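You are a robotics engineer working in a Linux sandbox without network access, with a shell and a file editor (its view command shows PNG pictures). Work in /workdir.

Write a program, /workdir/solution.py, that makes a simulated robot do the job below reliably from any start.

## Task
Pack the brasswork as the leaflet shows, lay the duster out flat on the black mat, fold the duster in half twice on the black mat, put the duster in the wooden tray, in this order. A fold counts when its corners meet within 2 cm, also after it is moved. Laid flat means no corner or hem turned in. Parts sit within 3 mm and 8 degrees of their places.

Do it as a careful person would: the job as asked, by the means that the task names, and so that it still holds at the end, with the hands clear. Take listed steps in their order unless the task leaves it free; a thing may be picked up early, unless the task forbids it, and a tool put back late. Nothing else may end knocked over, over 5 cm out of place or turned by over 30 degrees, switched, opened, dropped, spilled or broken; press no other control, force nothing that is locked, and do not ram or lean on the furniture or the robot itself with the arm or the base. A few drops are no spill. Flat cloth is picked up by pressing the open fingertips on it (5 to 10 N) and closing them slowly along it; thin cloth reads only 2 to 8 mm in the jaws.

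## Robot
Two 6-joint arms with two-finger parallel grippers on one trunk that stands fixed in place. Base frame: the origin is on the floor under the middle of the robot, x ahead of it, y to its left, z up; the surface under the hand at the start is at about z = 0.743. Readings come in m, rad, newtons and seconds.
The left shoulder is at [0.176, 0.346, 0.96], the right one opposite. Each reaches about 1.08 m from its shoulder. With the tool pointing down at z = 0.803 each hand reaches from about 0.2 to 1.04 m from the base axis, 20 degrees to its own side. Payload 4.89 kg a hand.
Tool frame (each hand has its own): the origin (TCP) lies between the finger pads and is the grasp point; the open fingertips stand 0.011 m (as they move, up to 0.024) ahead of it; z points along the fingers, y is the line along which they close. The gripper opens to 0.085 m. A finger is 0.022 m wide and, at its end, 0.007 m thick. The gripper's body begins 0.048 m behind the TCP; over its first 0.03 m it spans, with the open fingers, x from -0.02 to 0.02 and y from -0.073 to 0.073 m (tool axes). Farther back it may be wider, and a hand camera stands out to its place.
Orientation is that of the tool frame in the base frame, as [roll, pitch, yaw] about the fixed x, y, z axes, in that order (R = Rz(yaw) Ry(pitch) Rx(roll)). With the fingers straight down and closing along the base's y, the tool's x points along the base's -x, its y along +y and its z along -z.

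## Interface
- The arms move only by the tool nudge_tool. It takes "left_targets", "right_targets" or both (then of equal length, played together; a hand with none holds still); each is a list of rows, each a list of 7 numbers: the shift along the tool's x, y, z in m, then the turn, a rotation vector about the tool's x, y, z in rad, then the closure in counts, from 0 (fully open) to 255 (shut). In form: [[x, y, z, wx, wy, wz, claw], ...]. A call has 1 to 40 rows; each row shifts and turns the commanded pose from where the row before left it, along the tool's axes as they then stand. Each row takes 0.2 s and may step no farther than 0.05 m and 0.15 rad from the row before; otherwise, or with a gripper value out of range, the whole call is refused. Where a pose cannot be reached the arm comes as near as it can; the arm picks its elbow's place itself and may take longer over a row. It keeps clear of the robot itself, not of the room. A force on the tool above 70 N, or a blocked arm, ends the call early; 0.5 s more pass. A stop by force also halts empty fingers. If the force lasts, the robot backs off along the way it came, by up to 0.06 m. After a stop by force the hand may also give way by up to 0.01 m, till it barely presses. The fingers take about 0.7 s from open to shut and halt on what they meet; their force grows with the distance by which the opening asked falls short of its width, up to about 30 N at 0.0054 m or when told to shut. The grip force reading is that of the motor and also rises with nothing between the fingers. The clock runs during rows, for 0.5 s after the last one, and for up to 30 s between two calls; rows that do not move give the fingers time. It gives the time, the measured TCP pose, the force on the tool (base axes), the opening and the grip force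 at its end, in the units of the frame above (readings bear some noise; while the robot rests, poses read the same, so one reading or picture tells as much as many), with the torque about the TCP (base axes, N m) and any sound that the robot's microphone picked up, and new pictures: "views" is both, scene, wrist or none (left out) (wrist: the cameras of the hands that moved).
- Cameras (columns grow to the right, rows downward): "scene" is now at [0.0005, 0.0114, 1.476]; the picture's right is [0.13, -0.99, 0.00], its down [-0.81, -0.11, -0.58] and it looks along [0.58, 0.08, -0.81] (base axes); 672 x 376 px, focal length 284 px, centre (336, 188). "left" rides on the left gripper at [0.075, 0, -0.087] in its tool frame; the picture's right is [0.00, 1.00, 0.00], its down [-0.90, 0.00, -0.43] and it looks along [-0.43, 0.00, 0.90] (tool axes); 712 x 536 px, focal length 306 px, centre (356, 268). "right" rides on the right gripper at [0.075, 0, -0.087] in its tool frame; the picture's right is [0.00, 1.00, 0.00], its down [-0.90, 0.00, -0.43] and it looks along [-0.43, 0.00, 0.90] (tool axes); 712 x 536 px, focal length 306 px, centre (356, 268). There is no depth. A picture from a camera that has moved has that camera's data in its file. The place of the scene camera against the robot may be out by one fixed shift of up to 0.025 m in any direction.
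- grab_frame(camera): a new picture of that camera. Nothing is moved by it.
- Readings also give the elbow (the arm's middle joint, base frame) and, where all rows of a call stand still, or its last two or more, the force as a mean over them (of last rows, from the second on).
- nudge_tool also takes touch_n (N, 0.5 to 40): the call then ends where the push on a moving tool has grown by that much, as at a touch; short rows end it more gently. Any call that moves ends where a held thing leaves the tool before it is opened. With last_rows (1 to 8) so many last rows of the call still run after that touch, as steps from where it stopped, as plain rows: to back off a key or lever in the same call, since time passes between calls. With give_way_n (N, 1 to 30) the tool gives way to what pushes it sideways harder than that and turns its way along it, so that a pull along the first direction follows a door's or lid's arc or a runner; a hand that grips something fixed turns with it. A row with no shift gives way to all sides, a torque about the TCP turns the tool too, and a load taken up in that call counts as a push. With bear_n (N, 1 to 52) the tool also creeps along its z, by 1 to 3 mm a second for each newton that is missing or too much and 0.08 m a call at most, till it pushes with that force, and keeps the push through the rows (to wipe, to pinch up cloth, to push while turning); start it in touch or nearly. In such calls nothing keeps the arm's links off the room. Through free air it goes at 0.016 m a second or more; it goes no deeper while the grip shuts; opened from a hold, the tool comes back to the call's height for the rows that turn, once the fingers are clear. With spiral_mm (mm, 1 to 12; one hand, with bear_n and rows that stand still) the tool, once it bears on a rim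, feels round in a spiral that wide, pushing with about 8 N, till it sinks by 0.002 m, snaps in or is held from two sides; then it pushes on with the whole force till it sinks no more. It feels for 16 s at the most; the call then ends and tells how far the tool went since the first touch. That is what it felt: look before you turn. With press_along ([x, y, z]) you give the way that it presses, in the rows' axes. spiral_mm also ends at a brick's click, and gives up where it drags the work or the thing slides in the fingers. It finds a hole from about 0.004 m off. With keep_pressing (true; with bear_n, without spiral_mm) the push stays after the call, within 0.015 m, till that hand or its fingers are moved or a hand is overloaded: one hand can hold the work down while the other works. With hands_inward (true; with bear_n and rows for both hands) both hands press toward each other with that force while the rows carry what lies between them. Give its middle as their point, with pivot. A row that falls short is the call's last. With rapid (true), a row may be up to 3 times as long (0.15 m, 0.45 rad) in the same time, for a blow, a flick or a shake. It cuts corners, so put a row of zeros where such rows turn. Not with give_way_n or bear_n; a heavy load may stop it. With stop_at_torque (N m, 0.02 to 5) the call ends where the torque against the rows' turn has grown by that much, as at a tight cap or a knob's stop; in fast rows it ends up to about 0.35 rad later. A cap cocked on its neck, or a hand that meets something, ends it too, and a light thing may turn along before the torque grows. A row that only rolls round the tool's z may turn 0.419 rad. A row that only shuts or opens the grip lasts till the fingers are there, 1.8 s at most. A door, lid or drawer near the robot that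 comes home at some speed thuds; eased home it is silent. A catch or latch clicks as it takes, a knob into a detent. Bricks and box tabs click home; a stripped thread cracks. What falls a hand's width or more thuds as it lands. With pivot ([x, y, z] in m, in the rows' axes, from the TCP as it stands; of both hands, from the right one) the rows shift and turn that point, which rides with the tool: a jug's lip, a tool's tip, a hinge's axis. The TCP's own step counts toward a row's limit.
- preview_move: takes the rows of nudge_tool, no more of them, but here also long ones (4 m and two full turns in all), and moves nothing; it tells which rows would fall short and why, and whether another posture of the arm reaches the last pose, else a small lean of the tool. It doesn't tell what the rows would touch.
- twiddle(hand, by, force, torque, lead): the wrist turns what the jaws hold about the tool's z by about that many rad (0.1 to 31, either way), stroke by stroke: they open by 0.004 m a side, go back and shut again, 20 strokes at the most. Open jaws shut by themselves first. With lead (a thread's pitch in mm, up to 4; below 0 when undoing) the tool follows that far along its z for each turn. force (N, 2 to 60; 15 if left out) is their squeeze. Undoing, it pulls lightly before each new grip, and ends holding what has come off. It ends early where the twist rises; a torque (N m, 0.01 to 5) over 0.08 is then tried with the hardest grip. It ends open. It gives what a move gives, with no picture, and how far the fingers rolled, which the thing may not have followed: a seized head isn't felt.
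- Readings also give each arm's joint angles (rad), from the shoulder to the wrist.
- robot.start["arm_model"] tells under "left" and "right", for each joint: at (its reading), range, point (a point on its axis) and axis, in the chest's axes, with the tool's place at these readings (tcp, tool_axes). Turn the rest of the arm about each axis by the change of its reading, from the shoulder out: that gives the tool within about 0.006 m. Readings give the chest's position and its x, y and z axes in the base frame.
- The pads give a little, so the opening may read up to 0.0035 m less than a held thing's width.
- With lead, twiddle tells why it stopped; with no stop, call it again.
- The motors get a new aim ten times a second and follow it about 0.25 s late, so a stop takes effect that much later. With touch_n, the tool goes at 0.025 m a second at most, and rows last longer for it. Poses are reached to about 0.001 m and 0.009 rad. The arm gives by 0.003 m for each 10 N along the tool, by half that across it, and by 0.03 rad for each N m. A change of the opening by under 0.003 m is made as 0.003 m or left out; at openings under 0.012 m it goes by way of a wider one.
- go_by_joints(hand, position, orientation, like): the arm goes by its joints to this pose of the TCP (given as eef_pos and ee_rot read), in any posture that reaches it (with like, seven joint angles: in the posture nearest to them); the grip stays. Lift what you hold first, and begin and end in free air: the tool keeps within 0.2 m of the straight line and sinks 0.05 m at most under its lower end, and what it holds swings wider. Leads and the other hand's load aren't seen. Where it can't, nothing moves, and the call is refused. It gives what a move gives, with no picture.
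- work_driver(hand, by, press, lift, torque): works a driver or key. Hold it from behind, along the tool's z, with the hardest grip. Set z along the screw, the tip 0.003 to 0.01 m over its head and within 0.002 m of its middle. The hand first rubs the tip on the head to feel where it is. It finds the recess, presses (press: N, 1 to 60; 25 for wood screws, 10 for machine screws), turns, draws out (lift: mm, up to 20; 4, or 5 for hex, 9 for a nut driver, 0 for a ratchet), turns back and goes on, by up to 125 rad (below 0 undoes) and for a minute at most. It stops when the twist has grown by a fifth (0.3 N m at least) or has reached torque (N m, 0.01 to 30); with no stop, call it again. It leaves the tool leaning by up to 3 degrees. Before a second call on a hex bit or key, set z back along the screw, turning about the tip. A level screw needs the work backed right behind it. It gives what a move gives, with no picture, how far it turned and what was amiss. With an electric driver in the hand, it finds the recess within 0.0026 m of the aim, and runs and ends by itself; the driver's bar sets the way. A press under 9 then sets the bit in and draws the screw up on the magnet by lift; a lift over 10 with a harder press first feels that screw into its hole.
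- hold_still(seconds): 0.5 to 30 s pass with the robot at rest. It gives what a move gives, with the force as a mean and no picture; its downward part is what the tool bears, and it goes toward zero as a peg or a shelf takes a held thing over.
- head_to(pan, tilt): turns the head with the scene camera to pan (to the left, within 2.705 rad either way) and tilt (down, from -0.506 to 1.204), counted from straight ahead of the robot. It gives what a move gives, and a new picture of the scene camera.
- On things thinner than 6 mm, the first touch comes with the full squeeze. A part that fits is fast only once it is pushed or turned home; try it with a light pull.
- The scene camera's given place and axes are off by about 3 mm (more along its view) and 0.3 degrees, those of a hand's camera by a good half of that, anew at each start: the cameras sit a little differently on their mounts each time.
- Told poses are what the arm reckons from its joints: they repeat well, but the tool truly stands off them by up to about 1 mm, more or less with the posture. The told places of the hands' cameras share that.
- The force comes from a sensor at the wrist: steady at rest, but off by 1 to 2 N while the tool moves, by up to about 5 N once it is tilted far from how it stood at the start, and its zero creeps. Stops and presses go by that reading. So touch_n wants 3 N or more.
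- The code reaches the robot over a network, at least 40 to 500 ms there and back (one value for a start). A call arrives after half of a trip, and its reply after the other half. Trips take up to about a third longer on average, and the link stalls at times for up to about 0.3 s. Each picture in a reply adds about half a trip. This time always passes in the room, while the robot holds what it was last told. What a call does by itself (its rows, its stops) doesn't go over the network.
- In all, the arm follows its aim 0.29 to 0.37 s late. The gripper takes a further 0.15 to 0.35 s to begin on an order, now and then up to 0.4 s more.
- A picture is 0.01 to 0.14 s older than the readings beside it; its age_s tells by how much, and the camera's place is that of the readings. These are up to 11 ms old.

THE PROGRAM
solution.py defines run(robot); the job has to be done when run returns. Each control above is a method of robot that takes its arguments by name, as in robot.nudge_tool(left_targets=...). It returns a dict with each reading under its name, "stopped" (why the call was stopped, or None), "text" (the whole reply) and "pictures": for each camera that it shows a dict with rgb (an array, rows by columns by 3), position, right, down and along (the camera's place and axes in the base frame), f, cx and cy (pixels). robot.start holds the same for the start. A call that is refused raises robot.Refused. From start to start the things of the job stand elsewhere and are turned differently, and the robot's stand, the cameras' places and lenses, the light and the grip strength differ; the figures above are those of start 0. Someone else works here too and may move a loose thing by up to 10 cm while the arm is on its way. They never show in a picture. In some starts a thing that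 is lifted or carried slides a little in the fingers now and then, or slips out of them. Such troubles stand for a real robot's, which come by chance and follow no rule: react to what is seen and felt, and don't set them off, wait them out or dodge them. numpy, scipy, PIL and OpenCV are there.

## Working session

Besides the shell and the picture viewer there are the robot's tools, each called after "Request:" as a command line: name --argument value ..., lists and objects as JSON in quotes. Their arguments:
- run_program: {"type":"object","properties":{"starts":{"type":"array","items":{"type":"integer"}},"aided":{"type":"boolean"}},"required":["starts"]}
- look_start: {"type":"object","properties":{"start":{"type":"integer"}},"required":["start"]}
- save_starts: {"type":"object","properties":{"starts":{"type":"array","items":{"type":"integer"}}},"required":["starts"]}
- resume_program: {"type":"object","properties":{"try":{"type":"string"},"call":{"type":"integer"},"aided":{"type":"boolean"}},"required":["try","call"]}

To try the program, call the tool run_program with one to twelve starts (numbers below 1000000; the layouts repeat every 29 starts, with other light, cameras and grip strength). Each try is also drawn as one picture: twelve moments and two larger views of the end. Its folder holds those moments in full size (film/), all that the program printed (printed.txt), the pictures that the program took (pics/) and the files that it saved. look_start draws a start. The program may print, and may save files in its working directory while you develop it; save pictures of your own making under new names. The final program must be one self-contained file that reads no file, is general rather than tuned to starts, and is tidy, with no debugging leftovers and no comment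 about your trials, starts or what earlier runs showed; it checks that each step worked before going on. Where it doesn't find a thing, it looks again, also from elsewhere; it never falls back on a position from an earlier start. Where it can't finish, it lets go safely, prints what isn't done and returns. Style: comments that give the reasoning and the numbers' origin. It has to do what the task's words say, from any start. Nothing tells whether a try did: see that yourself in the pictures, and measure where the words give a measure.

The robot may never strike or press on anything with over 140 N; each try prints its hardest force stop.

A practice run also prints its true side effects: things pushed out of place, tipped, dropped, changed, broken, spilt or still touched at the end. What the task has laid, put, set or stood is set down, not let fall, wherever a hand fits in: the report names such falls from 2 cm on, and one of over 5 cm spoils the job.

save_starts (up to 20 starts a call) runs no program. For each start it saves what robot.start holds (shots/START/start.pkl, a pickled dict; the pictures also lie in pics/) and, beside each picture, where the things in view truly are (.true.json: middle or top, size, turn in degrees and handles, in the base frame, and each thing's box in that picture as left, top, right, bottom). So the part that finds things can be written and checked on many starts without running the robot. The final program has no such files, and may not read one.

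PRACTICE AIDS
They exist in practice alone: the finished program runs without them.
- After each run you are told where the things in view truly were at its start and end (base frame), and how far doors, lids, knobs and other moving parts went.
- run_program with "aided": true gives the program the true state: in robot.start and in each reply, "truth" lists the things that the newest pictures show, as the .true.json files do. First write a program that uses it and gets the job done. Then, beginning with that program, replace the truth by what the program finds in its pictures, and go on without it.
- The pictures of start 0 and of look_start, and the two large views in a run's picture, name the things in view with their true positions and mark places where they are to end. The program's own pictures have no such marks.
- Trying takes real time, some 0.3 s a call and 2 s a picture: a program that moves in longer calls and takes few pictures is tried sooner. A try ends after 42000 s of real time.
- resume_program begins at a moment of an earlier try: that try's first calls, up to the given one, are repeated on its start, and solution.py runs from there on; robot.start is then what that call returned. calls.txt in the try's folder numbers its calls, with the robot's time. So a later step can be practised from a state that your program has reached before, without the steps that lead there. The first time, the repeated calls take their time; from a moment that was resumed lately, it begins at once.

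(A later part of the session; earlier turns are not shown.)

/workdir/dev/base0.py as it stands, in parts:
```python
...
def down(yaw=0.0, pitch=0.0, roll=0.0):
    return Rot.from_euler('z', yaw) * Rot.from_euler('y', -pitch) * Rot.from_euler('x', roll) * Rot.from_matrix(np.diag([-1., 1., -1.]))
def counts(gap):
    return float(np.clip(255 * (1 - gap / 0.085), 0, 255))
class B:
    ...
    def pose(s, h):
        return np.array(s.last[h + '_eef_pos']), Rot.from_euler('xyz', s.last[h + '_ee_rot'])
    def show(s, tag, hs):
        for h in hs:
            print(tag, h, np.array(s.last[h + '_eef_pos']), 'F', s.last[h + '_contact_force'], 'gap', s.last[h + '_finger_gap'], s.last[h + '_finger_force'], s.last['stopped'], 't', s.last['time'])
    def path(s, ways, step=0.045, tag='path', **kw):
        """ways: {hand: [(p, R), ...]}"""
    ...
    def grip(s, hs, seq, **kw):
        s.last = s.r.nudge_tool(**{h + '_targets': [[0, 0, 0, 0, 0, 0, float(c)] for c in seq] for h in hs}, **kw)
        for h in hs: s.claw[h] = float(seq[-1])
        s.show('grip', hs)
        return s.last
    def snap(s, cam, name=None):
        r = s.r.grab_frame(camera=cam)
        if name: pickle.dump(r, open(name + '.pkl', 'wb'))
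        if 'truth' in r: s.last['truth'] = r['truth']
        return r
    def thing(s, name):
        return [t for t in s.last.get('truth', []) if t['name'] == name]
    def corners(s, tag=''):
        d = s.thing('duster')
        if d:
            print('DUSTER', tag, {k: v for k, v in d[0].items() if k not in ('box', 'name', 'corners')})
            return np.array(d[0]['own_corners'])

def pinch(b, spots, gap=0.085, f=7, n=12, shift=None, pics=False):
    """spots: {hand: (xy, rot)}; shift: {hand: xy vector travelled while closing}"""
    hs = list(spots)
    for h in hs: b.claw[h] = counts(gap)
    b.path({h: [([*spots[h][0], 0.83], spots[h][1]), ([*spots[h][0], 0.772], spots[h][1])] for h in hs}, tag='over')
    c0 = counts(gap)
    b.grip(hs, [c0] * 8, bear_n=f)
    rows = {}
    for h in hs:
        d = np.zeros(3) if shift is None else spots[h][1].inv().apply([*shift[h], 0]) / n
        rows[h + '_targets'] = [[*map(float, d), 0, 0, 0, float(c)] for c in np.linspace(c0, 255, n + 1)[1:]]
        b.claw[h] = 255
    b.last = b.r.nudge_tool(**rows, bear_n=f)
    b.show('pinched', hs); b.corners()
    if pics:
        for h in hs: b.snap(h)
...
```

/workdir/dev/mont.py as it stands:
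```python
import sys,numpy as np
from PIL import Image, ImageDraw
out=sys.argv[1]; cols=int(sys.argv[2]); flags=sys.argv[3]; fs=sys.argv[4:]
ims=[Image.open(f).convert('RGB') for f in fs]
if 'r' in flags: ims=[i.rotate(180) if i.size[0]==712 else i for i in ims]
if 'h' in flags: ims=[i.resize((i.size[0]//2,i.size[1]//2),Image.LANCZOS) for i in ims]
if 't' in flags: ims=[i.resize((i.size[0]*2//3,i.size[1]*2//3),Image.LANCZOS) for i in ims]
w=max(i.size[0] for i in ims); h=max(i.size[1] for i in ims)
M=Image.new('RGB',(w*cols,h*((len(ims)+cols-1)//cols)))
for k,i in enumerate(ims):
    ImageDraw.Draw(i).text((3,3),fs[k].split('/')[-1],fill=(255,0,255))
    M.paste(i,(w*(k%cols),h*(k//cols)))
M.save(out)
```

View /workdir/dev/m.png

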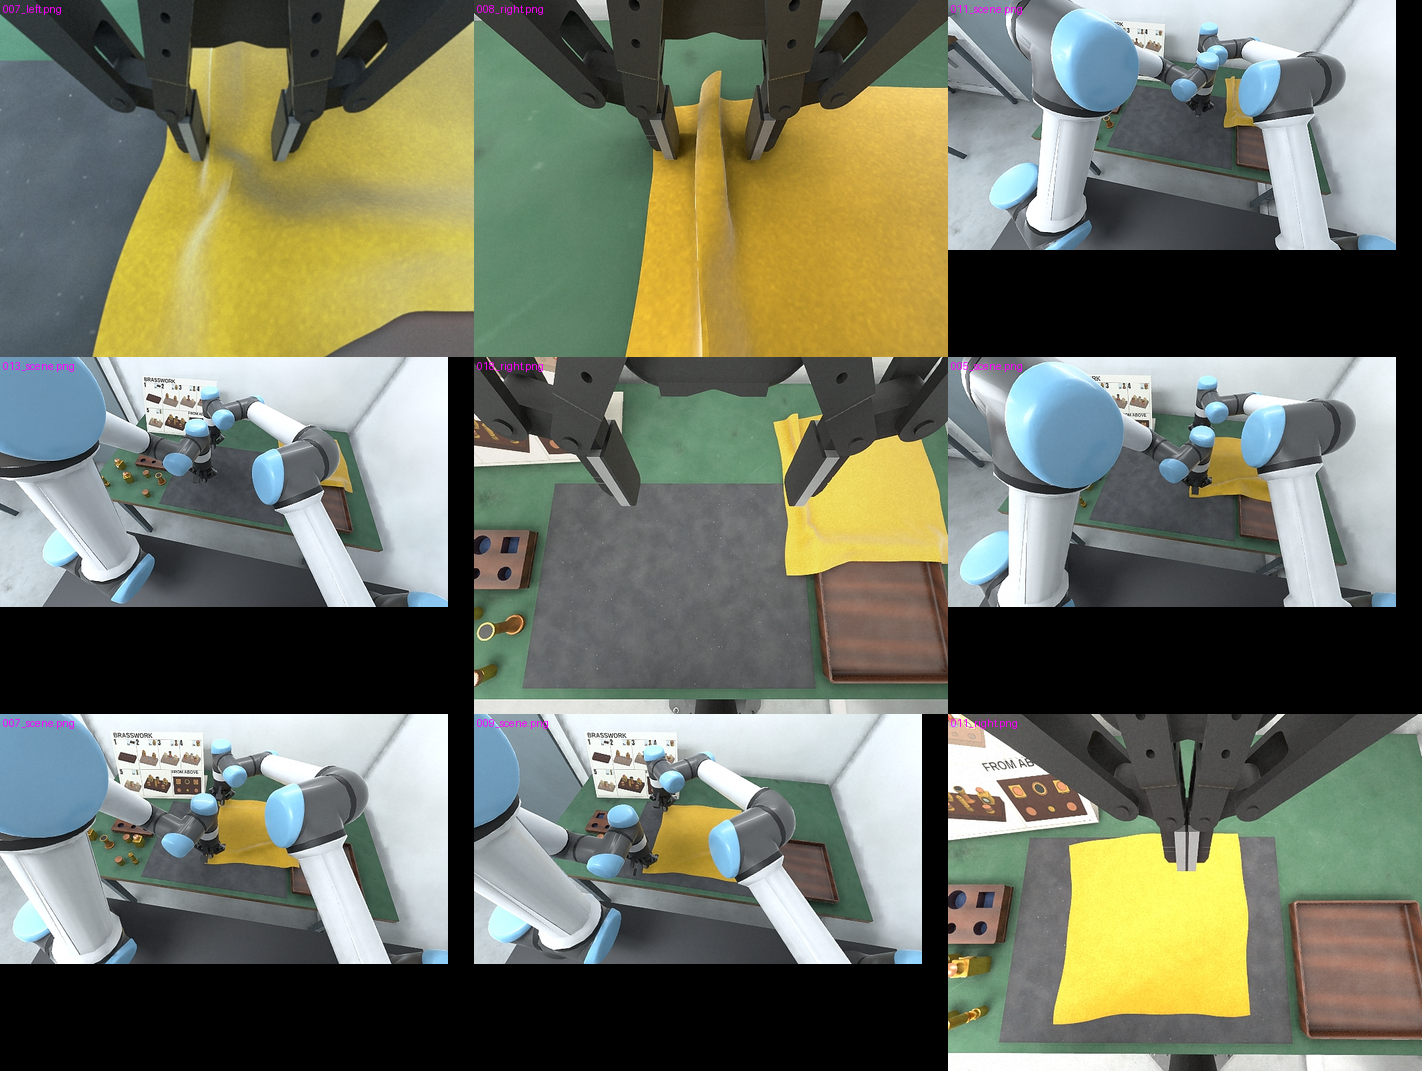

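```bash
cd /workdir; python3 - <<'E'
s=open('dev/base0.py').read()
s=s[:s.index('def pinch(b, spots')]
s+='''
AX = {L: np.array([0.06, 0.42]), R: np.array([0.06, -0.42])}
def unit(v): return np.asarray(v, float) / np.linalg.norm(v)
def rel(b, d, step=0.03, **kw):
    return b.path({h: [(b.pose(h)[0] + np.array(v), None)] for h, v in d.items()}, step=step, **kw)
def look(b, m, tag='look'):
    b.path({L: [(b.pose(L)[0] * [1, 1, 0] + [0, 0, max(0.86, b.pose(L)[0][2])], None), ([m[0] - 0.1, m[1] + 0.42, 1.0], down())], R: [(b.pose(R)[0] * [1, 1, 0] + [0, 0, max(0.86, b.pose(R)[0][2])], None), ([m[0] + 0.1, m[1] - 0.08, 1.08], down(0, -0.25))]}, tag='look')
    b.snap(R); return b.corners(tag)
def slide(b, ways, tilt=0.0, f=7, step=0.02):
    """ways: {hand: [xy, ...]} fingertip tracks"""
    rot = {}
    for h, w in ways.items():
        d = w[0] - AX[h]
        rot[h] = down(np.arctan2(d[1], d[0]) if tilt else 0.0, tilt)
        b.claw[h] = 255
    tcp = lambda h, xy, z: np.array([*xy, z]) - rot[h].apply([0, 0, 0.024])
    z0 = 0.752 + 0.011 * np.sin(tilt)
    b.path({h: [(tcp(h, w[0], 0.86), rot[h]), (tcp(h, w[0], z0), rot[h])] for h, w in ways.items()}, tag='over')
    pa = [float(v) for v in rot[h].inv().apply([0, 0, -1])]
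    b.grip(list(ways), [255] * 6, bear_n=f, press_along=pa)
    b.path({h: [(b.pose(h)[0] + [*(q - w[0]), 0], None) for q in w[1:]] for h, w in ways.items()}, step=step, bear_n=f, press_along=pa, tag='slid')
    b.corners('slid')
    rel(b, {h: [0, 0, 0.1] for h in ways}, step=0.045)
def lay(b):
    C = b.corners()[:, :2]
    m = np.array(b.thing('black mat')[0]['top'])[:2]
    t = np.array(b.thing('wooden tray')[0]['centre'])[:2]
    e = unit(C[3] - C[0]); n = np.array([e[1], -e[0]])
    sa = 0.035
    while np.linalg.norm(np.maximum(np.abs(C[0] + sa * e + 0.022 * n - t) - 0.125, 0)) < 0.05: sa += 0.005
    sc = 0.345
    while np.linalg.norm(C[0] + sc * e + 0.022 * n - AX[R]) > 1.0: sc -= 0.005
    a, c = C[0] + sa * e + 0.022 * n, C[0] + sc * e + 0.022 * n
    d = max(np.linalg.norm(a - AX[L]), np.linalg.norm(c - AX[R]))
    tilt = float(np.clip((d - 0.86) / 0.14 * 0.55, 0, 0.55))
    print('stage1', sa, sc, a, c, d, tilt)
    mid = (a + c) / 2; half = np.linalg.norm(c - a) / 2
    end = np.array([C[:, 0].mean() - 0.19 + (sa + sc) / 2, m[1] - 0.01])
    b.claw = {L: 255, R: 255}
    b.path({L: [([0.5, m[1] + 0.1, 1.0], down())], R: [([0.75, m[1] - 0.25, 1.0], down())]})
    slide(b, {L: [a, end - [half, 0]], R: [c, end + [half, 0]]}, tilt)
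    C = b.corners()[:, :2]
    e = unit(C[1] - C[0]); n = np.array([-e[1], e[0]])
    a, c = C[0] + 0.035 * e + 0.025 * n, C[0] + 0.27 * e + 0.025 * n
    tx = m[0] - 0.19 + 0.025
    ya = m[1] - 0.04 + 0.19 - 0.035
    slide(b, {L: [a, np.array([a[0] - 0.03, ya - 0.03]), np.array([a[0] - 0.1, ya]), np.array([tx, ya])], R: [c, np.array([a[0] - 0.03, ya - 0.265]), np.array([a[0] - 0.1, ya - 0.235]), np.array([tx, ya - 0.235])]})
    return m
def pinch(b, spots, gap=0.085, f=8, n=14, shift=None, pics=False, parts=1):
    """spots: {hand: (xy, rot)}; shift: {hand: xy vector travelled while closing}"""
    hs = list(spots)
    for h in hs: b.claw[h] = counts(gap)
    b.path({h: [([*spots[h][0], 0.86], spots[h][1]), ([*spots[h][0], 0.775], spots[h][1])] for h in hs}, tag='over')
    c0 = counts(gap)
    b.grip(hs, [c0] * 10, bear_n=f)
    seq = np.linspace(c0, 255, n + 1)[1:]
    d = {h: np.zeros(3) if shift is None else spots[h][1].inv().apply([*shift[h], 0]) / n for h in hs}
    k = 0
    per = int(np.ceil(n / parts))
    while k < n:
        part = seq[k:k + per]
        lead = [[0, 0, 0, 0, 0, 0, float(seq[k - 1])]] * 3 if k else []
        b.last = b.r.nudge_tool(**{h + '_targets': lead + [[*map(float, d[h]), 0, 0, 0, float(c)] for c in part] for h in hs}, bear_n=f)
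        b.show('closing', hs)
        if b.last['stopped']:
            k += max(1, int(b.last['stopped'].split('row ')[1].split()[0]) - len(lead))
        else: k += per
    for h in hs: b.claw[h] = 255
    b.corners('pinched')
    if pics:
        for h in hs: b.snap(h)
def keep(b, ways, **kw):
    """path that goes on after a stop"""
    for k in range(len(next(iter(ways.values())))):
        for _ in range(3):
            if not b.path({h: [w[k]] for h, w in ways.items()}, **kw)['stopped']: break
def lay_down(b, hs, d, hang=0.19, tilt=0.8):
    """lift the ridge and lay it down toward d"""
    p = {h: b.pose(h)[0] for h in hs}; r = {h: b.pose(h)[1] for h in hs}
    d3 = np.array([*d, 0.0]); Z = np.array([0, 0, 1.0])
    turn = lambda a: Rot.from_rotvec(np.cross(Z, d3) * a)
    top = hang - 0.025
    keep(b, {h: [(p[h] + top * Z - 0.1 * d3, None)] for h in hs}, step=0.015, tag='lifted')
    b.corners('lifted'); b.snap('scene')
    b.path({h: [(p[h] + (top - 0.02) * Z - 0.04 * d3, r[h] * Rot.identity()), (p[h] + 0.07 * Z + 0.07 * d3, turn(tilt * 0.6) * r[h]), (p[h] + 0.012 * Z + 0.13 * d3, turn(tilt) * r[h])] for h in hs}, step=0.015, tag='laid')
    b.corners('laid')
    b.grip(hs, [counts(0.02)] * 2)
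    rel(b, {h: 0.05 * d3 + 0.01 * Z for h in hs}, step=0.015)
    b.corners('released')
'''
open('dev/base0.py','w').write(s)
E
cat dev/base0.py > solution.py; cat >> solution.py <<'E'

def run(robot):
    b = B(robot)
    var = int(round(robot.start['left_eef_pos'][0] * 1e4)) % 2
    m = lay(b)
    C = look(b, m, 'FLAT')[:, :2]
    ml, mr = (C[0] + C[3]) / 2, (C[1] + C[2]) / 2
    e = unit(ml - mr); yaw = np.arctan2(e[1], e[0]) - np.pi / 2
    print('VAR', var)
    pinch(b, {L: (ml - 0.035 * e, down(yaw - np.pi / 2)), R: (mr + 0.035 * e, down(yaw + np.pi / 2))}, parts=(1, 3)[var], pics=True)
    lay_down(b, [L, R], np.array([-e[1], e[0]]))
    C = look(b, m, 'FOLD1')
    print('MISS', C[0] - C[3], C[1] - C[2])
E
cat > dev/last.sh <<'E'
#!/bin/bash
# prints the folders of the newest run
n=$(ls -d /workdir/runs/*_* | sed 's/.*runs\///; s/_.*//' | sort -n | tail -1); ls -d /workdir/runs/${n}_*
E
chmod +x dev/last.sh
# keep the tool's reply short: log to a file
cat >> solution.py <<'E'
_run = run
def run(robot):
    import sys, traceback
    old = sys.stdout; sys.stdout = open('log.txt', 'w', buffering=1)
    try: _run(robot)
    except Exception: traceback.print_exc(file=sys.stdout); traceback.print_exc(file=old)
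    finally: sys.stdout.close(); sys.stdout = old
E
tail -7 solution.py > dev/logwrap.py
```

```text
(no output)
```

Request:
run_program --starts '[0,3,11,19,20,22,26,28]' --aided true

```text
start 0: the program ran to its end; ended at 70 s after 25 calls; force stops 0; side effects: none; picture: runs/008_start0/film.png
truly, at the start (base frame, m): engine lamp middle [0.451, 0.706, 0.773], turned -23.0 degrees; safety valve middle [0.416, 0.572, 0.769], turned -5.0 degrees; engine lamp middle [0.548, 0.661, 0.773], turned 61.0 degrees; grease cup middle [0.426, 0.429, 0.758], turned -166.0 degrees; whistle middle [0.419, 0.487, 0.777], turned -14.0 degrees; grease cup middle [0.464, 0.628, 0.758], turned 4.0 degrees; duster middle [0.765, -0.352, 0.742], its own corners [[0.629, -0.112, 0.744], [0.537, -0.466, 0.755], [0.891, -0.583, 0.737], [0.992, -0.216, 0.741]], 100% lying open; black mat top [0.535, 0.1, 0.743], turned 90.0 degrees; brass tray top [0.456, -0.332, 0.745], turned -86.0 degrees; wooden tray middle [0.456, -0.332, 0.754], turned -86.0 degrees; carrying block middle [0.57, 0.495, 0.752], turned -90.0 degrees
truly, at the end (base frame, m): safety valve middle [0.416, 0.572, 0.769], turned -5.0 degrees; engine lamp middle [0.548, 0.661, 0.773], turned 61.0 degrees; grease cup middle [0.426, 0.429, 0.758], turned -166.0 degrees; whistle middle [0.419, 0.487, 0.777], turned -14.0 degrees; grease cup middle [0.464, 0.628, 0.758], turned 4.0 degrees; duster middle [0.493, 0.037, 0.745], its own corners [[0.578, 0.236, 0.744], [0.577, -0.143, 0.744], [0.574, -0.157, 0.744], [0.581, 0.224, 0.745]], 51% lying open; black mat top [0.535, 0.1, 0.743], turned 90.0 degrees; brass tray top [0.456, -0.332, 0.745], turned -86.0 degrees; wooden tray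 middle [0.456, -0.332, 0.754], turned -86.0 degrees; carrying block middle [0.57, 0.495, 0.752], turned -90.0 degrees

start 3: the program ran to its end; ended at 63 s after 25 calls; force stops 0; side effects: none; picture: runs/008_start3/film.png
truly, at the start (base frame, m): engine lamp middle [0.457, 0.478, 0.773], turned 55.0 degrees; safety valve middle [0.526, 0.327, 0.769], turned -65.0 degrees; engine lamp middle [0.563, 0.391, 0.773], turned -72.0 degrees; grease cup middle [0.466, 0.363, 0.758], turned 162.0 degrees; whistle middle [0.647, 0.521, 0.777], turned 7.0 degrees; grease cup middle [0.553, 0.446, 0.758], turned 82.0 degrees; duster middle [0.901, -0.423, 0.741], its own corners [[0.705, -0.227, 0.744], [0.709, -0.61, 0.741], [1.088, -0.612, 0.741], [1.084, -0.23, 0.741]], 100% lying open; black mat top [0.635, 0.0, 0.743], turned 90.0 degrees; brass tray top [0.559, -0.461, 0.745], turned -85.0 degrees; carrying block middle [0.67, 0.395, 0.752], turned -90.0 degrees; leaflet middle [0.975, 0.382, 0.873], turned -90.0 degrees; wooden tray middle [0.559, -0.461, 0.754], turned -85.0 degrees
truly, at the end (base frame, m): engine lamp middle [0.457, 0.478, 0.773], turned 55.0 degrees; safety valve middle [0.526, 0.327, 0.769], turned -65.0 degrees; engine lamp middle [0.563, 0.391, 0.773], turned -72.0 degrees; grease cup middle [0.466, 0.363, 0.758], turned 162.0 degrees; whistle middle [0.647, 0.521, 0.777], turned 7.0 degrees; grease cup middle [0.553, 0.446, 0.758], turned 82.0 degrees; duster middle [0.612, -0.077, 0.747], its own corners [[0.677, 0.141, 0.744], [0.721, -0.235, 0.744], [0.695, -0.272, 0.744], [0.674, 0.105, 0.746]], 50% lying open; black mat top [0.635, 0.0, 0.743], turned 90.0 degrees; brass tray top [0.559, -0.461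, 0.745], turned -85.0 degrees; carrying block middle [0.67, 0.395, 0.752], turned -90.0 degrees

start 11: the program ran to its end; ended at 57 s after 23 calls; force stops 0; side effects: none; picture: runs/008_start11/film.png
truly, at the start (base frame, m): engine lamp middle [0.53, 0.639, 0.773], turned 37.0 degrees; safety valve middle [0.438, 0.368, 0.769], turned 167.0 degrees; engine lamp middle [0.613, 0.576, 0.773], turned 6.0 degrees; grease cup middle [0.551, 0.468, 0.758], turned 115.0 degrees; whistle middle [0.535, 0.359, 0.777], turned -116.0 degrees; grease cup middle [0.447, 0.5, 0.758], turned -77.0 degrees; duster middle [0.864, -0.415, 0.742], its own corners [[0.739, -0.169, 0.744], [0.632, -0.525, 0.767], [0.979, -0.643, 0.716], [1.097, -0.29, 0.741]], 100% lying open; black mat top [0.635, 0.05, 0.743], turned 90.0 degrees; brass tray top [0.56, -0.388, 0.745], turned -91.0 degrees; carrying block middle [0.67, 0.445, 0.752], turned -90.0 degrees; wooden tray middle [0.56, -0.388, 0.754], turned -91.0 degrees; leaflet middle [0.958, 0.415, 0.873], turned -90.0 degrees
truly, at the end (base frame, m): engine lamp middle [0.53, 0.639, 0.773], turned 37.0 degrees; safety valve middle [0.438, 0.368, 0.769], turned 167.0 degrees; engine lamp middle [0.613, 0.576, 0.773], turned 6.0 degrees; grease cup middle [0.551, 0.468, 0.758], turned 115.0 degrees; whistle middle [0.535, 0.359, 0.777], turned -116.0 degrees; grease cup middle [0.447, 0.5, 0.758], turned -77.0 degrees; duster middle [0.589, -0.006, 0.746], its own corners [[0.675, 0.198, 0.744], [0.68, -0.183, 0.744], [0.658, -0.203, 0.748], [0.679, 0.177, 0.746]], 49% lying open; black mat top [0.635, 0.05, 0.743], turned 90.0 degrees; brass tray top [0.56, -0.388, 0.745], turned -91.0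 degrees; carrying block middle [0.67, 0.445, 0.752], turned -90.0 degrees

start 19: the program ran to its end; ended at 60 s after 24 calls; force stops 0; side effects: none; picture: runs/008_start19/film.png
truly, at the start (base frame, m): engine lamp middle [0.57, 0.479, 0.773], turned 173.0 degrees; safety valve middle [0.466, 0.405, 0.769], turned 52.0 degrees; engine lamp middle [0.53, 0.607, 0.773], turned 13.0 degrees; grease cup middle [0.419, 0.478, 0.758], turned 29.0 degrees; whistle middle [0.56, 0.428, 0.777], turned -68.0 degrees; grease cup middle [0.557, 0.536, 0.758], turned -103.0 degrees; duster middle [0.9, -0.372, 0.741], its own corners [[0.676, -0.209, 0.744], [0.74, -0.586, 0.741], [1.114, -0.53, 0.741], [1.05, -0.153, 0.741]], 100% lying open; black mat top [0.635, 0.05, 0.743], turned 90.0 degrees; brass tray top [0.56, -0.416, 0.745], turned -93.0 degrees; carrying block middle [0.67, 0.445, 0.752], turned -90.0 degrees; leaflet middle [0.938, 0.403, 0.873], turned -75.0 degrees; wooden tray middle [0.56, -0.416, 0.754], turned -93.0 degrees
truly, at the end (base frame, m): engine lamp middle [0.57, 0.479, 0.773], turned 173.0 degrees; safety valve middle [0.466, 0.405, 0.769], turned 52.0 degrees; engine lamp middle [0.53, 0.607, 0.773], turned 13.0 degrees; grease cup middle [0.419, 0.478, 0.758], turned 29.0 degrees; whistle middle [0.56, 0.428, 0.777], turned -68.0 degrees; grease cup middle [0.557, 0.536, 0.758], turned -103.0 degrees; duster middle [0.599, -0.035, 0.749], its own corners [[0.685, 0.168, 0.744], [0.656, -0.167, 0.744], [0.668, -0.242, 0.744], [0.695, 0.139, 0.745]], 49% lying open; black mat top [0.635, 0.05, 0.743], turned 90.0 degrees; brass tray top [0.56, -0.416, 0.745], turned -93.0 degrees; carrying block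 middle [0.67, 0.445, 0.752], turned -90.0 degrees; leaflet middle [0.938, 0.403, 0.873], turned -75.0 degrees

start 20: the program ran to its end; ended at 54 s after 23 calls; force stops 0; side effects: none; picture: runs/008_start20/film.png
truly, at the start (base frame, m): engine lamp middle [0.502, 0.42, 0.773], turned -6.0 degrees; safety valve middle [0.564, 0.425, 0.769], turned 55.0 degrees; engine lamp middle [0.579, 0.587, 0.773], turned 145.0 degrees; grease cup middle [0.446, 0.41, 0.758], turned 60.0 degrees; whistle middle [0.561, 0.368, 0.777], turned -162.0 degrees; grease cup middle [0.478, 0.497, 0.758], turned -121.0 degrees; duster middle [0.851, -0.42, 0.744], its own corners [[0.643, -0.254, 0.762], [0.68, -0.621, 0.74], [1.057, -0.587, 0.741], [1.01, -0.208, 0.741]], 100% lying open; black mat top [0.635, 0.05, 0.743], turned 90.0 degrees; brass tray top [0.57, -0.37, 0.745], turned -90.0 degrees; carrying block middle [0.67, 0.445, 0.752], turned -90.0 degrees; wooden tray middle [0.57, -0.37, 0.754], turned -90.0 degrees; leaflet middle [0.961, 0.447, 0.873], turned -81.0 degrees
truly, at the end (base frame, m): engine lamp middle [0.502, 0.42, 0.773], turned -6.0 degrees; safety valve middle [0.564, 0.425, 0.769], turned 55.0 degrees; engine lamp middle [0.579, 0.587, 0.773], turned 145.0 degrees; grease cup middle [0.446, 0.41, 0.758], turned 60.0 degrees; whistle middle [0.561, 0.368, 0.777], turned -162.0 degrees; grease cup middle [0.478, 0.497, 0.758], turned -121.0 degrees; duster middle [0.851, -0.42, 0.744], its own corners [[0.643, -0.254, 0.762], [0.68, -0.621, 0.74], [1.057, -0.587, 0.741], [1.01, -0.208, 0.741]], 100% lying open; black mat top [0.635, 0.05, 0.743], turned 90.0 degrees; brass tray top [0.57, -0.37, 0.745],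 turned -90.0 degrees; carrying block middle [0.67, 0.445, 0.752], turned -90.0 degrees

start 22: the program ran to its end; ended at 75 s after 25 calls; force stops 0; side effects: none; picture: runs/008_start22/film.png
truly, at the start (base frame, m): engine lamp middle [0.412, 0.612, 0.773], turned 100.0 degrees; safety valve middle [0.49, 0.472, 0.769], turned 46.0 degrees; engine lamp middle [0.602, 0.68, 0.773], turned 6.0 degrees; grease cup middle [0.504, 0.402, 0.758], turned 92.0 degrees; whistle middle [0.432, 0.46, 0.777], turned 139.0 degrees; grease cup middle [0.519, 0.641, 0.758], turned 133.0 degrees; duster middle [0.853, -0.321, 0.741], its own corners [[0.652, -0.131, 0.744], [0.666, -0.513, 0.741], [1.044, -0.505, 0.741], [1.031, -0.123, 0.741]], 100% lying open; black mat top [0.585, 0.1, 0.743], turned 90.0 degrees; brass tray top [0.508, -0.35, 0.745], turned -88.0 degrees; wooden tray middle [0.508, -0.35, 0.754], turned -88.0 degrees
truly, at the end (base frame, m): engine lamp middle [0.412, 0.612, 0.773], turned 100.0 degrees; safety valve middle [0.49, 0.472, 0.769], turned 46.0 degrees; engine lamp middle [0.602, 0.68, 0.773], turned 6.0 degrees; grease cup middle [0.504, 0.402, 0.758], turned 92.0 degrees; whistle middle [0.432, 0.46, 0.777], turned 139.0 degrees; grease cup middle [0.519, 0.641, 0.758], turned 133.0 degrees; duster middle [0.553, 0.013, 0.747], its own corners [[0.635, 0.222, 0.744], [0.624, -0.155, 0.744], [0.618, -0.192, 0.744], [0.644, 0.188, 0.746]], 50% lying open; black mat top [0.585, 0.1, 0.743], turned 90.0 degrees; brass tray top [0.508, -0.35, 0.745], turned -88.0 degrees; carrying block middle [0.62, 0.495, 0.752], turned -90.0 degrees

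start 26: the program ran to its end; ended at 49 s after 23 calls; force stops 1, the hardest at 108 N; side effects: none; picture: runs/008_start26/film.png
truly, at the start (base frame, m): engine lamp middle [0.348, 0.651, 0.773], turned 162.0 degrees; safety valve middle [0.332, 0.441, 0.769], turned -143.0 degrees; engine lamp middle [0.34, 0.513, 0.773], turned 178.0 degrees; grease cup middle [0.526, 0.661, 0.758], turned 102.0 degrees; whistle middle [0.32, 0.578, 0.777], turned 64.0 degrees; grease cup middle [0.401, 0.485, 0.758], turned -1.0 degrees; duster middle [0.722, -0.365, 0.742], its own corners [[0.481, -0.262, 0.746], [0.615, -0.583, 0.703], [0.965, -0.47, 0.741], [0.818, -0.118, 0.741]], 100% lying open; black mat top [0.485, 0.1, 0.743], turned 90.0 degrees; brass tray top [0.42, -0.32, 0.745], turned -90.0 degrees; carrying block middle [0.52, 0.495, 0.752], turned -90.0 degrees; leaflet middle [0.791, 0.487, 0.873], turned -76.0 degrees; wooden tray middle [0.42, -0.32, 0.754], turned -90.0 degrees
truly, at the end (base frame, m): engine lamp middle [0.348, 0.651, 0.773], turned 162.0 degrees; safety valve middle [0.332, 0.441, 0.769], turned -143.0 degrees; engine lamp middle [0.34, 0.513, 0.773], turned 178.0 degrees; grease cup middle [0.526, 0.661, 0.758], turned 102.0 degrees; whistle middle [0.32, 0.578, 0.777], turned 64.0 degrees; grease cup middle [0.401, 0.485, 0.758], turned -1.0 degrees; duster middle [0.732, -0.31, 0.743], its own corners [[0.495, -0.21, 0.749], [0.624, -0.549, 0.743], [0.976, -0.413, 0.741], [0.815, -0.068, 0.742]], 99% lying open; black mat top [0.485, 0.1, 0.743], turned 90.0 degrees; brass tray top [0.42, -0.32, 0.745], turned -90.0 degrees; carrying block middle [0.52, 0.495, 0.752], turned -90.0 degrees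; leaflet middle [0.791, 0.487, 0.873], turned -76.0 degrees

start 28: the program ran to its end; ended at 58 s after 23 calls; force stops 0; side effects: none; picture: runs/008_start28/film.png
truly, at the start (base frame, m): engine lamp middle [0.383, 0.481, 0.773], turned 29.0 degrees; safety valve middle [0.509, 0.411, 0.769], turned -151.0 degrees; engine lamp middle [0.46, 0.559, 0.773], turned 92.0 degrees; grease cup middle [0.421, 0.352, 0.758], turned -20.0 degrees; whistle middle [0.523, 0.509, 0.777], turned -10.0 degrees; grease cup middle [0.446, 0.423, 0.758], turned -33.0 degrees; duster middle [0.82, -0.419, 0.742], its own corners [[0.708, -0.167, 0.744], [0.583, -0.516, 0.769], [0.923, -0.641, 0.702], [1.059, -0.307, 0.741]], 100% lying open; black mat top [0.585, 0.05, 0.743], turned 90.0 degrees; brass tray top [0.519, -0.387, 0.745], turned -92.0 degrees; carrying block middle [0.62, 0.445, 0.752], turned -90.0 degrees; wooden tray middle [0.519, -0.387, 0.754], turned -92.0 degrees; leaflet middle [0.924, 0.412, 0.873], turned -87.0 degrees
truly, at the end (base frame, m): engine lamp middle [0.383, 0.481, 0.773], turned 29.0 degrees; safety valve middle [0.509, 0.411, 0.769], turned -151.0 degrees; engine lamp middle [0.46, 0.559, 0.773], turned 92.0 degrees; grease cup middle [0.421, 0.352, 0.758], turned -20.0 degrees; whistle middle [0.523, 0.509, 0.777], turned -10.0 degrees; grease cup middle [0.446, 0.423, 0.758], turned -33.0 degrees; duster middle [0.541, -0.006, 0.745], its own corners [[0.619, 0.198, 0.744], [0.623, -0.182, 0.744], [0.615, -0.207, 0.747], [0.649, 0.173, 0.744]], 55% lying open; black mat top [0.585, 0.05, 0.743], turned 90.0 degrees; brass tray top [0.519, -0.387, 0.745], turned -92.0 degrees; carrying block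 middle [0.62, 0.445, 0.752], turned -90.0 degrees
```

```bash
cd /workdir; for D in $(dev/last.sh); do echo "== $D $(stat -c %y $D/printed.txt | cut -c12-19)"; grep -E "DUSTER (slid|FLAT)|stage1|VAR|MISS|stopped|closing" $D/log.txt | sed "s/'centre.*'own_corners'://; s/; the commanded.* t / t /" | cut -c1-190; done; python3 dev/mont.py dev/m.png 4 rh $(for D in $(dev/last.sh); do ls $D/pics/*right.png | sed -n '2p;4p'; done)
```

```text
== /workdir/runs/008_start0 09:38:55
stage1 0.035 0.345 [ 0.6566 -0.1428] [ 0.9546 -0.2282] 0.9149336969925534 0.21581095247074575
DUSTER slid { [[0.581, 0.085, 0.744], [0.58, -0.297, 0.754], [0.948, -0.312, 0.741], [0.956, 0.068, 0.741]], 'lies_open': 1.0}
DUSTER slid { [[0.352, 0.237, 0.744], [0.35, -0.142, 0.745], [0.722, -0.155, 0.744], [0.729, 0.223, 0.744]], 'lies_open': 1.0}
DUSTER FLAT { [[0.351, 0.236, 0.744], [0.35, -0.142, 0.745], [0.721, -0.155, 0.744], [0.728, 0.223, 0.744]], 'lies_open': 1.0}
VAR 0
closing left [0.5411 0.1936 0.7638] F [-0.2, 0.2, 1.1] gap 0.0577 0.1 stopped in row 4 (right hand): the held thing left the tool t 41.9
closing right [ 0.535  -0.1134  0.7631] F [0.0, -0.2, -0.5] gap 0.0673 0.1 stopped in row 4 (right hand): the held thing left the tool t 41.9
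closing left [0.5412 0.1931 0.7655] F [-1.6, 0.4, 5.2] gap 0.0459 1.6 stopped in row 5 (right hand): the held thing left the tool t 44.2
closing right [ 0.5357 -0.1133  0.7651] F [-0.1, -0.3, -0.4] gap 0.0555 0.0 stopped in row 5 (right hand): the held thing left the tool t 44.2
closing left [0.5406 0.1936 0.7684] F [0.6, 0.2, 1.4] gap 0.0037 7.8 None t 53.0
closing right [ 0.5365 -0.1127  0.7684] F [1.6, 0.0, 6.1] gap 0.003 29.6 None t 53.0
MISS [-0.003  0.012 -0.001] [0.003 0.014 0.   ]
== /workdir/runs/008_start11 09:38:10
stage1 0.035 0.33499999999999996 [ 0.7651 -0.201 ] [ 1.0493 -0.2971] 0.9969222763493616 0.5379089428010634
DUSTER slid { [[0.679, 0.046, 0.744], [0.687, -0.335, 0.756], [1.052, -0.345, 0.745], [1.055, 0.018, 0.741]], 'lies_open': 1.0}
DUSTER slid { [[0.452, 0.197, 0.744], [0.46, -0.182, 0.745], [0.816, -0.198, 0.748], [0.827, 0.18, 0.744]], 'lies_open': 1.0}
DUSTER FLAT { [[0.449, 0.197, 0.744], [0.458, -0.182, 0.745], [0.815, -0.198, 0.748], [0.824, 0.18, 0.744]], 'lies_open': 1.0}
VAR 0
closing left [0.6387 0.1532 0.7688] F [-0.3, -0.1, 7.1] gap 0.0056 5.1 None t 41.6
closing right [ 0.6366 -0.1538  0.7689] F [2.7, 0.1, 9.9] gap 0.0096 32.2 None t 41.6
MISS [-0.004  0.021 -0.002] [ 0.022  0.02  -0.004]
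== /workdir/runs/008_start19 09:38:10
stage1 0.035 0.345 [ 0.7139 -0.2256] [ 1.0205 -0.1797] 0.9900662506284691 0.5109745560404143
DUSTER slid { [[0.695, -0.042, 0.744], [0.71, -0.421, 0.741], [1.089, -0.413, 0.741], [1.069, -0.031, 0.741]], 'lies_open': 1.0}
DUSTER slid { [[0.459, 0.165, 0.743], [0.507, -0.202, 0.744], [0.827, -0.228, 0.744], [0.838, 0.154, 0.744]], 'lies_open': 0.96}
DUSTER FLAT { [[0.459, 0.165, 0.744], [0.506, -0.202, 0.744], [0.827, -0.228, 0.744], [0.837, 0.154, 0.744]], 'lies_open': 0.96}
VAR 0
closing left [0.6502 0.1237 0.7645] F [-0.2, -0.1, 0.4] gap 0.0608 0.1 stopped in row 5 (left hand): the held thing left the tool t 35.4
closing right [ 0.6635 -0.1792  0.7641] F [-2.1, -0.7, 4.5] gap 0.0532 1.8 stopped in row 5 (left hand): the held thing left the tool t 35.4
closing left [0.65   0.1227 0.7688] F [-2.6, 0.3, 8.7] gap 0.006 4.9 None t 43.7
closing right [ 0.6637 -0.179   0.7682] F [-1.0, 1.6, 7.2] gap 0.0036 40.3 None t 43.7
MISS [-0.01   0.029 -0.001] [-0.012  0.075  0.   ]
== /workdir/runs/008_start20 09:38:10
stage1 0.10500000000000002 0.345 [ 0.7499 -0.2628] [ 0.9881 -0.2329] 0.9706526360217217 0.43470678437104954
DUSTER slid { [[0.643, -0.254, 0.762], [0.68, -0.621, 0.74], [1.057, -0.587, 0.741], [1.01, -0.208, 0.741]], 'lies_open': 1.0}
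DUSTER slid { [[0.643, -0.254, 0.762], [0.68, -0.621, 0.74], [1.057, -0.587, 0.741], [1.01, -0.208, 0.741]], 'lies_open': 1.0}
DUSTER FLAT { [[0.643, -0.254, 0.762], [0.68, -0.621, 0.74], [1.057, -0.587, 0.741], [1.01, -0.208, 0.741]], 'lies_open': 1.0}
VAR 0
closing left [ 0.7811 -0.1359  0.7923] F [-0.2, 0.0, -0.4] gap 0.0 29.4 None t 42.9
closing right [ 0.8377 -0.482   0.808 ] F [-0.2, 0.0, -0.1] gap 0.0 29.0 None t 42.9
MISS [-0.367 -0.046  0.021] [-0.377 -0.034 -0.001]
== /workdir/runs/008_start22 09:38:11
stage1 0.035 0.345 [ 0.6875 -0.1523] [ 0.9974 -0.1457] 0.976692280177957 0.45843395784197377
DUSTER slid { [[0.656, 0.033, 0.744], [0.657, -0.347, 0.741], [1.036, -0.354, 0.741], [1.035, 0.028, 0.741]], 'lies_open': 1.0}
DUSTER slid { [[0.409, 0.212, 0.743], [0.455, -0.15, 0.744], [0.772, -0.181, 0.744], [0.788, 0.199, 0.744]], 'lies_open': 0.95}
DUSTER FLAT { [[0.41, 0.215, 0.744], [0.455, -0.15, 0.744], [0.772, -0.182, 0.744], [0.788, 0.2, 0.744]], 'lies_open': 0.95}
VAR 1
closing left [0.6003 0.171  0.7642] F [0.4, -1.8, 8.4] gap 0.054 2.2 None t 42.8
closing right [ 0.612  -0.1306  0.7646] F [0.4, -0.6, 9.7] gap 0.0553 1.7 None t 42.8
closing left [0.6008 0.1711 0.7681] F [-0.7, -1.4, 7.3] gap 0.0235 2.5 None t 47.3
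closing right [ 0.6118 -0.1305  0.7687] F [-0.9, 1.8, 8.0] gap 0.0253 1.9 None t 47.3
closing left [0.6004 0.1711 0.7685] F [-2.5, 0.5, 6.5] gap 0.0065 4.7 None t 54.9
closing right [ 0.6125 -0.1303  0.7691] F [0.6, -0.3, 8.7] gap 0.0053 4.6 None t 54.9
MISS [-0.009  0.034 -0.002] [0.006 0.037 0.   ]
== /workdir/runs/008_start26 09:38:51
stage1 0.11500000000000003 0.345 [ 0.5954 -0.237 ] [ 0.8069 -0.1467] 0.8475574547004807 0.0
slid left [ 0.6034 -0.1841  0.7654] F [1.3, -12.4, 0.6] gap 0.0 27.6 stopped in row 6 (left hand): the force on the tool passed its limit at 108 N (the readings are from after the stop) t 8.
slid right [ 0.8239 -0.0929  0.766 ] F [0.3, 0.3, 1.7] gap 0.0 27.0 stopped in row 6 (left hand): the force on the tool passed its limit at 108 N (the readings are from after the stop) t 8.8
DUSTER slid { [[0.495, -0.21, 0.749], [0.624, -0.549, 0.743], [0.976, -0.414, 0.741], [0.817, -0.07, 0.742]], 'lies_open': 0.99}
slid left [ 0.5739 -0.1276  0.8413] F [0.0, -1.0, 0.3] gap 0.0 27.6 stopped in row 6 (left hand): the arm was blocked (hand on the other arm) t 14.9
slid right [ 0.7654 -0.0824  0.8396] F [0.1, -0.3, -0.1] gap 0.0 27.4 stopped in row 6 (left hand): the arm was blocked (hand on the other arm) t 14.9
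DUSTER slid { [[0.495, -0.21, 0.749], [0.624, -0.549, 0.743], [0.976, -0.413, 0.741], [0.816, -0.069, 0.742]], 'lies_open': 0.99}
path left [ 0.5739 -0.1294  0.9051] F [0.3, -0.3, 0.0] gap 0.0 27.5 stopped in row 3 (left hand): the arm was blocked (arm near the other arm) t 16.2
path right [ 0.7656 -0.0844  0.9034] F [-0.4, -0.4, -0.1] gap 0.0 27.3 stopped in row 3 (left hand): the arm was blocked (arm near the other arm) t 16.2
DUSTER FLAT { [[0.495, -0.21, 0.749], [0.624, -0.549, 0.743], [0.976, -0.413, 0.741], [0.816, -0.069, 0.742]], 'lies_open': 0.99}
VAR 0
over left [ 0.6592 -0.1595  0.8581] F [0.4, 0.2, 0.2] gap 0.0852 0.0 stopped in row 19 (right hand): the arm was blocked t 25.5
over right [ 0.7811 -0.4236  0.8608] F [0.0, -0.4, 0.3] gap 0.0852 0.1 stopped in row 19 (right hand): the arm was blocked t 25.5
closing left [ 0.6584 -0.159   0.7683] F [-1.3, -0.3, 8.0] gap 0.0 27.2 None t 34.8
closing right [ 0.7801 -0.4232  0.7693] F [-0.3, 0.1, 0.0] gap 0.0 28.0 None t 34.8
laid left [ 0.6591 -0.1593  0.8857] F [0.7, 0.3, -0.4] gap 0.0 27.2 stopped in row 10 (right hand): the arm was blocked t 41.0
laid right [ 0.7817 -0.4222  0.8876] F [0.4, 0.1, -0.5] gap 0.0 27.5 stopped in row 10 (right hand): the arm was blocked t 41.0
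path left [ 0.6382 -0.1683  0.8919] F [-0.4, 0.0, -0.1] gap 0.02 0.0 stopped in row 4 (right hand): the arm was blocked (forearm on something outside) t 44.9
path right [ 0.7599 -0.4124  0.8924] F [-0.1, -0.5, -0.6] gap 0.02 0.0 stopped in row 4 (right hand): the arm was blocked (forearm on something outside) t 44.9
MISS [-0.32  -0.142  0.007] [-0.352 -0.136  0.002]
== /workdir/runs/008_start28 09:38:13
stage1 0.035 0.345 [ 0.7324 -0.2004] [ 1.0203 -0.3152] 0.9659959760891411 0.4164127632073401
DUSTER slid { [[0.633, 0.065, 0.744], [0.648, -0.316, 0.761], [1.013, -0.319, 0.749], [1.008, 0.053, 0.741]], 'lies_open': 1.0}
DUSTER slid { [[0.4, 0.196, 0.744], [0.396, -0.184, 0.744], [0.767, -0.2, 0.746], [0.777, 0.18, 0.744]], 'lies_open': 1.0}
DUSTER FLAT { [[0.397, 0.196, 0.744], [0.394, -0.185, 0.744], [0.765, -0.2, 0.746], [0.774, 0.179, 0.744]], 'lies_open': 1.0}
VAR 0
closing left [0.5847 0.1524 0.77  ] F [2.4, 1.0, 8.5] gap 0.0065 22.8 None t 40.0
closing right [ 0.5797 -0.1563  0.7682] F [0.9, 0.7, 6.8] gap 0.0029 32.8 None t 40.0
MISS [-0.03   0.025  0.   ] [ 0.008  0.025 -0.003]
== /workdir/runs/008_start3 09:38:07
stage1 0.035 0.33999999999999997 [ 0.7398 -0.2493] [ 1.0448 -0.2517] 0.999094131149123 0.546441229514412
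DUSTER slid { [[0.706, -0.048, 0.744], [0.715, -0.43, 0.741], [1.094, -0.428, 0.741], [1.085, -0.046, 0.741]], 'lies_open': 1.0}
DUSTER slid { [[0.456, 0.121, 0.743], [0.512, -0.246, 0.744], [0.828, -0.271, 0.744], [0.835, 0.11, 0.744]], 'lies_open': 0.96}
DUSTER FLAT { [[0.457, 0.122, 0.744], [0.512, -0.246, 0.744], [0.828, -0.271, 0.744], [0.835, 0.11, 0.744]], 'lies_open': 0.96}
VAR 1
closing left [0.6488 0.0796 0.7637] F [-0.4, -2.3, 10.9] gap 0.0552 2.8 None t 35.4
closing right [ 0.6669 -0.2251  0.7643] F [-4.8, -0.4, 11.4] gap 0.0559 4.0 None t 35.4
closing left [0.649  0.0798 0.7681] F [0.8, -2.6, 9.1] gap 0.0244 3.8 None t 39.4
closing right [ 0.667  -0.2251  0.7687] F [-5.4, -0.1, 9.1] gap 0.0244 3.2 None t 39.4
closing left [0.6493 0.0796 0.7687] F [2.0, 0.0, 7.0] gap 0.0032 22.9 None t 47.1
closing right [ 0.667  -0.225   0.7692] F [-5.9, -0.4, 7.7] gap 0.008 7.4 None t 47.1
MISS [ 0.003  0.036 -0.002] [0.026 0.037 0.   ]
```

View /workdir/dev/m.png

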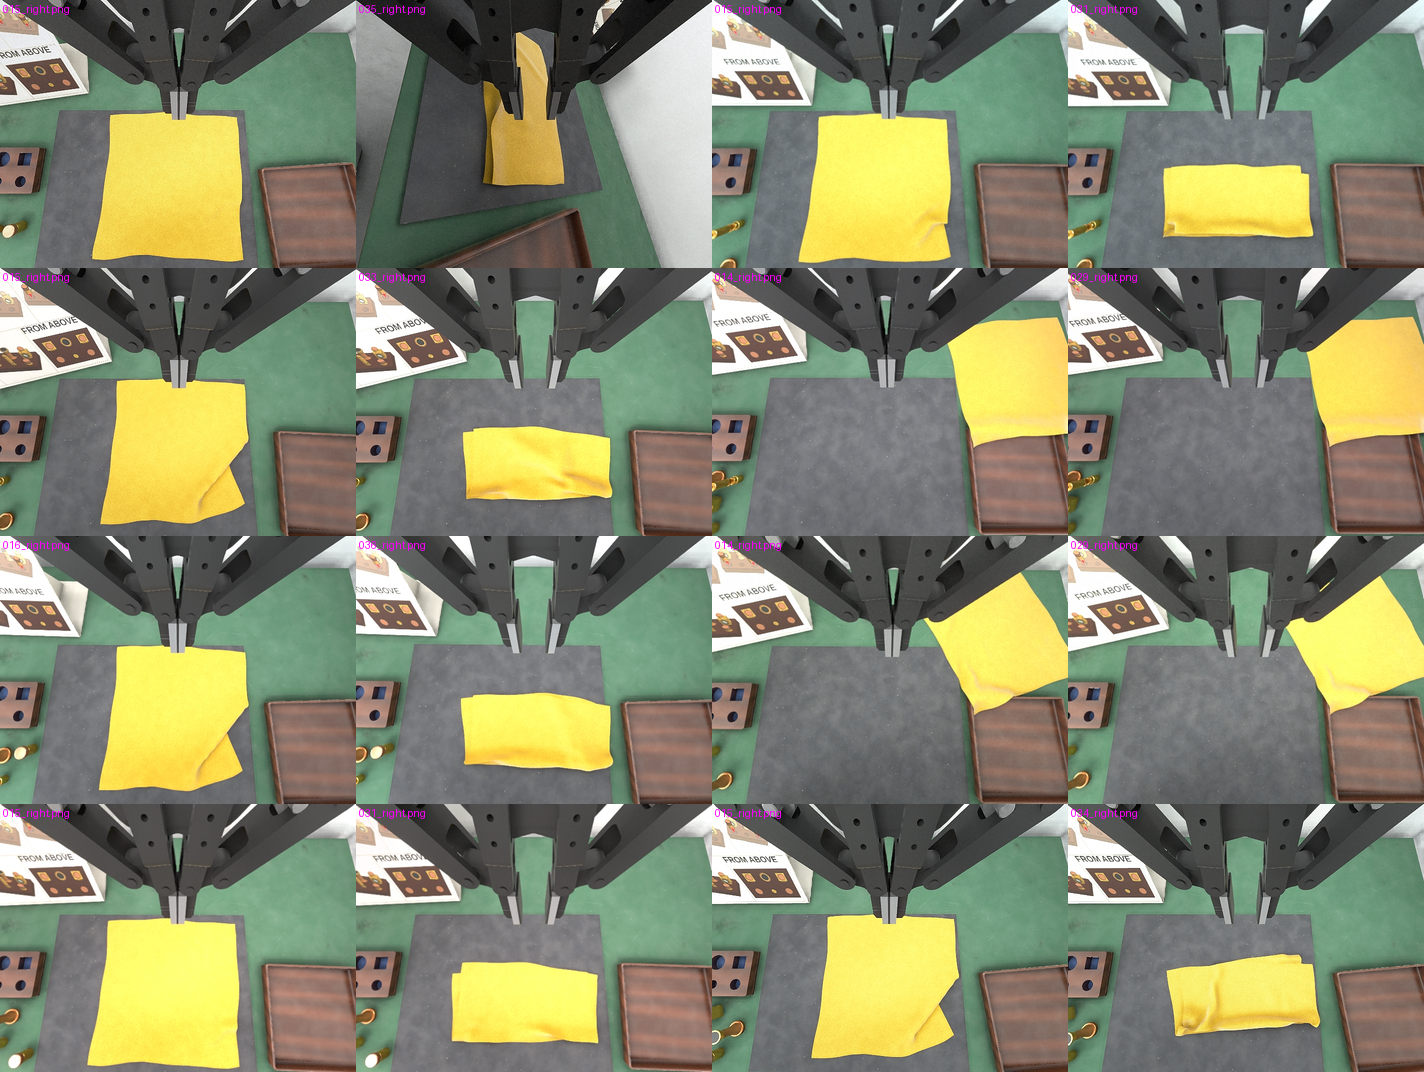

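```bash
cd /workdir; head -12 runs/008_start20/log.txt | cut -c1-230; tail -2 runs/008_start0/calls.txt; cat dev/base0.py > solution.py; cat >> solution.py <<'E'

def run(robot):
    b = B(robot)
    m = np.array([0.535, 0.1])
    b.snap(R); C = b.corners()[:, :2]
    # does the top layer slide alone?
    for top, bot, s in ((3, 0, -1), (2, 1, 1)):
        h = L if s < 0 else R
        a = C[top] + [-0.022, s * 0.025]
        slide(b, {h: [a, a + (C[bot] - C[top])]}, f=4, step=0.005)
        C = b.corners('fix')[:, :2]
    y = C[:, 1].mean(); x = C[:, 0].mean()
    b.path({L: [([0.4, 0.15, 0.9], down(0, 0.4))], R: [([x, -0.1, 0.9], down(0, -0.4))]})
    pinch(b, {L: (np.array([x - 0.165, y]), down(0, 0.4)), R: (np.array([x - 0.018, y]), down(0, -0.4))}, pics=True)
    rel(b, {L: [0, 0, 0.05], R: [0, 0, 0.05]}, step=0.015)
    b.snap(L); b.snap(R); b.corners()
    rel(b, {L: [0, 0, -0.05], R: [0, 0, -0.05]}, step=0.015)
    lay_down(b, [L, R], np.array([0, -1.0]), tilt=0.6)
    look(b, m, 'FOLD2')
E
cat dev/logwrap.py >> solution.py
cat > dev/show.sh <<'E'
#!/bin/bash
# log and pictures of the newest run(s)
cd /workdir; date
for D in $(dev/last.sh); do echo "== $D"; grep -E "${1:-.}" $D/log.txt | sed "s/'centre.*'own_corners'://; s/; the commanded.* t / t /" | cut -c1-${2:-170}; done
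E
chmod +x dev/show.sh
```

```text
DUSTER  {'centre': [0.851, -0.42, 0.744], 'top_z': 0.772, 'own_corners': [[0.643, -0.254, 0.762], [0.68, -0.621, 0.74], [1.057, -0.587, 0.741], [1.01, -0.208, 0.741]], 'lies_open': 1.0}
stage1 0.10500000000000002 0.345 [ 0.7499 -0.2628] [ 0.9881 -0.2329] 0.9706526360217217 0.43470678437104954
path left [0.4996 0.1499 1.0003] F [-0.4, 0.1, -0.1] gap 0.0 28.3 None t 1.8
path right [ 0.7493 -0.1998  0.9998] F [-0.8, 0.0, 0.1] gap 0.0 28.4 None t 1.8
over left [ 0.7361 -0.2473  0.8835] F [-0.1, 0.3, -1.3] gap 0.0 27.0 None t 4.9
over right [ 0.9777 -0.2353  0.8815] F [-0.6, 0.1, -1.5] gap 0.0 29.0 None t 4.9
grip left [ 0.7364 -0.2467  0.8636] F [-0.8, 0.8, -1.0] gap 0.0 28.0 None t 6.8
grip right [ 0.9778 -0.2353  0.8604] F [-0.7, -0.2, -0.9] gap 0.0 28.9 None t 6.8
slid left [0.7469 0.0191 0.8156] F [-1.0, 0.2, -1.8] gap 0.0 28.1 None t 10.4
slid right [ 0.9881 -0.0053  0.8128] F [0.3, -0.2, -1.5] gap 0.0 28.8 None t 10.4
DUSTER slid {'centre': [0.851, -0.42, 0.744], 'top_z': 0.772, 'own_corners': [[0.643, -0.254, 0.762], [0.68, -0.621, 0.74], [1.057, -0.587, 0.741], [1.01, -0.208, 0.741]], 'lies_open': 1.0}
path left [0.7469 0.019  0.8487] F [-0.9, 0.3, -1.6] gap 0.0 28.1 None t 11.4
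24 69.3 s nudge_tool
25 69.8 s grab_frame
```

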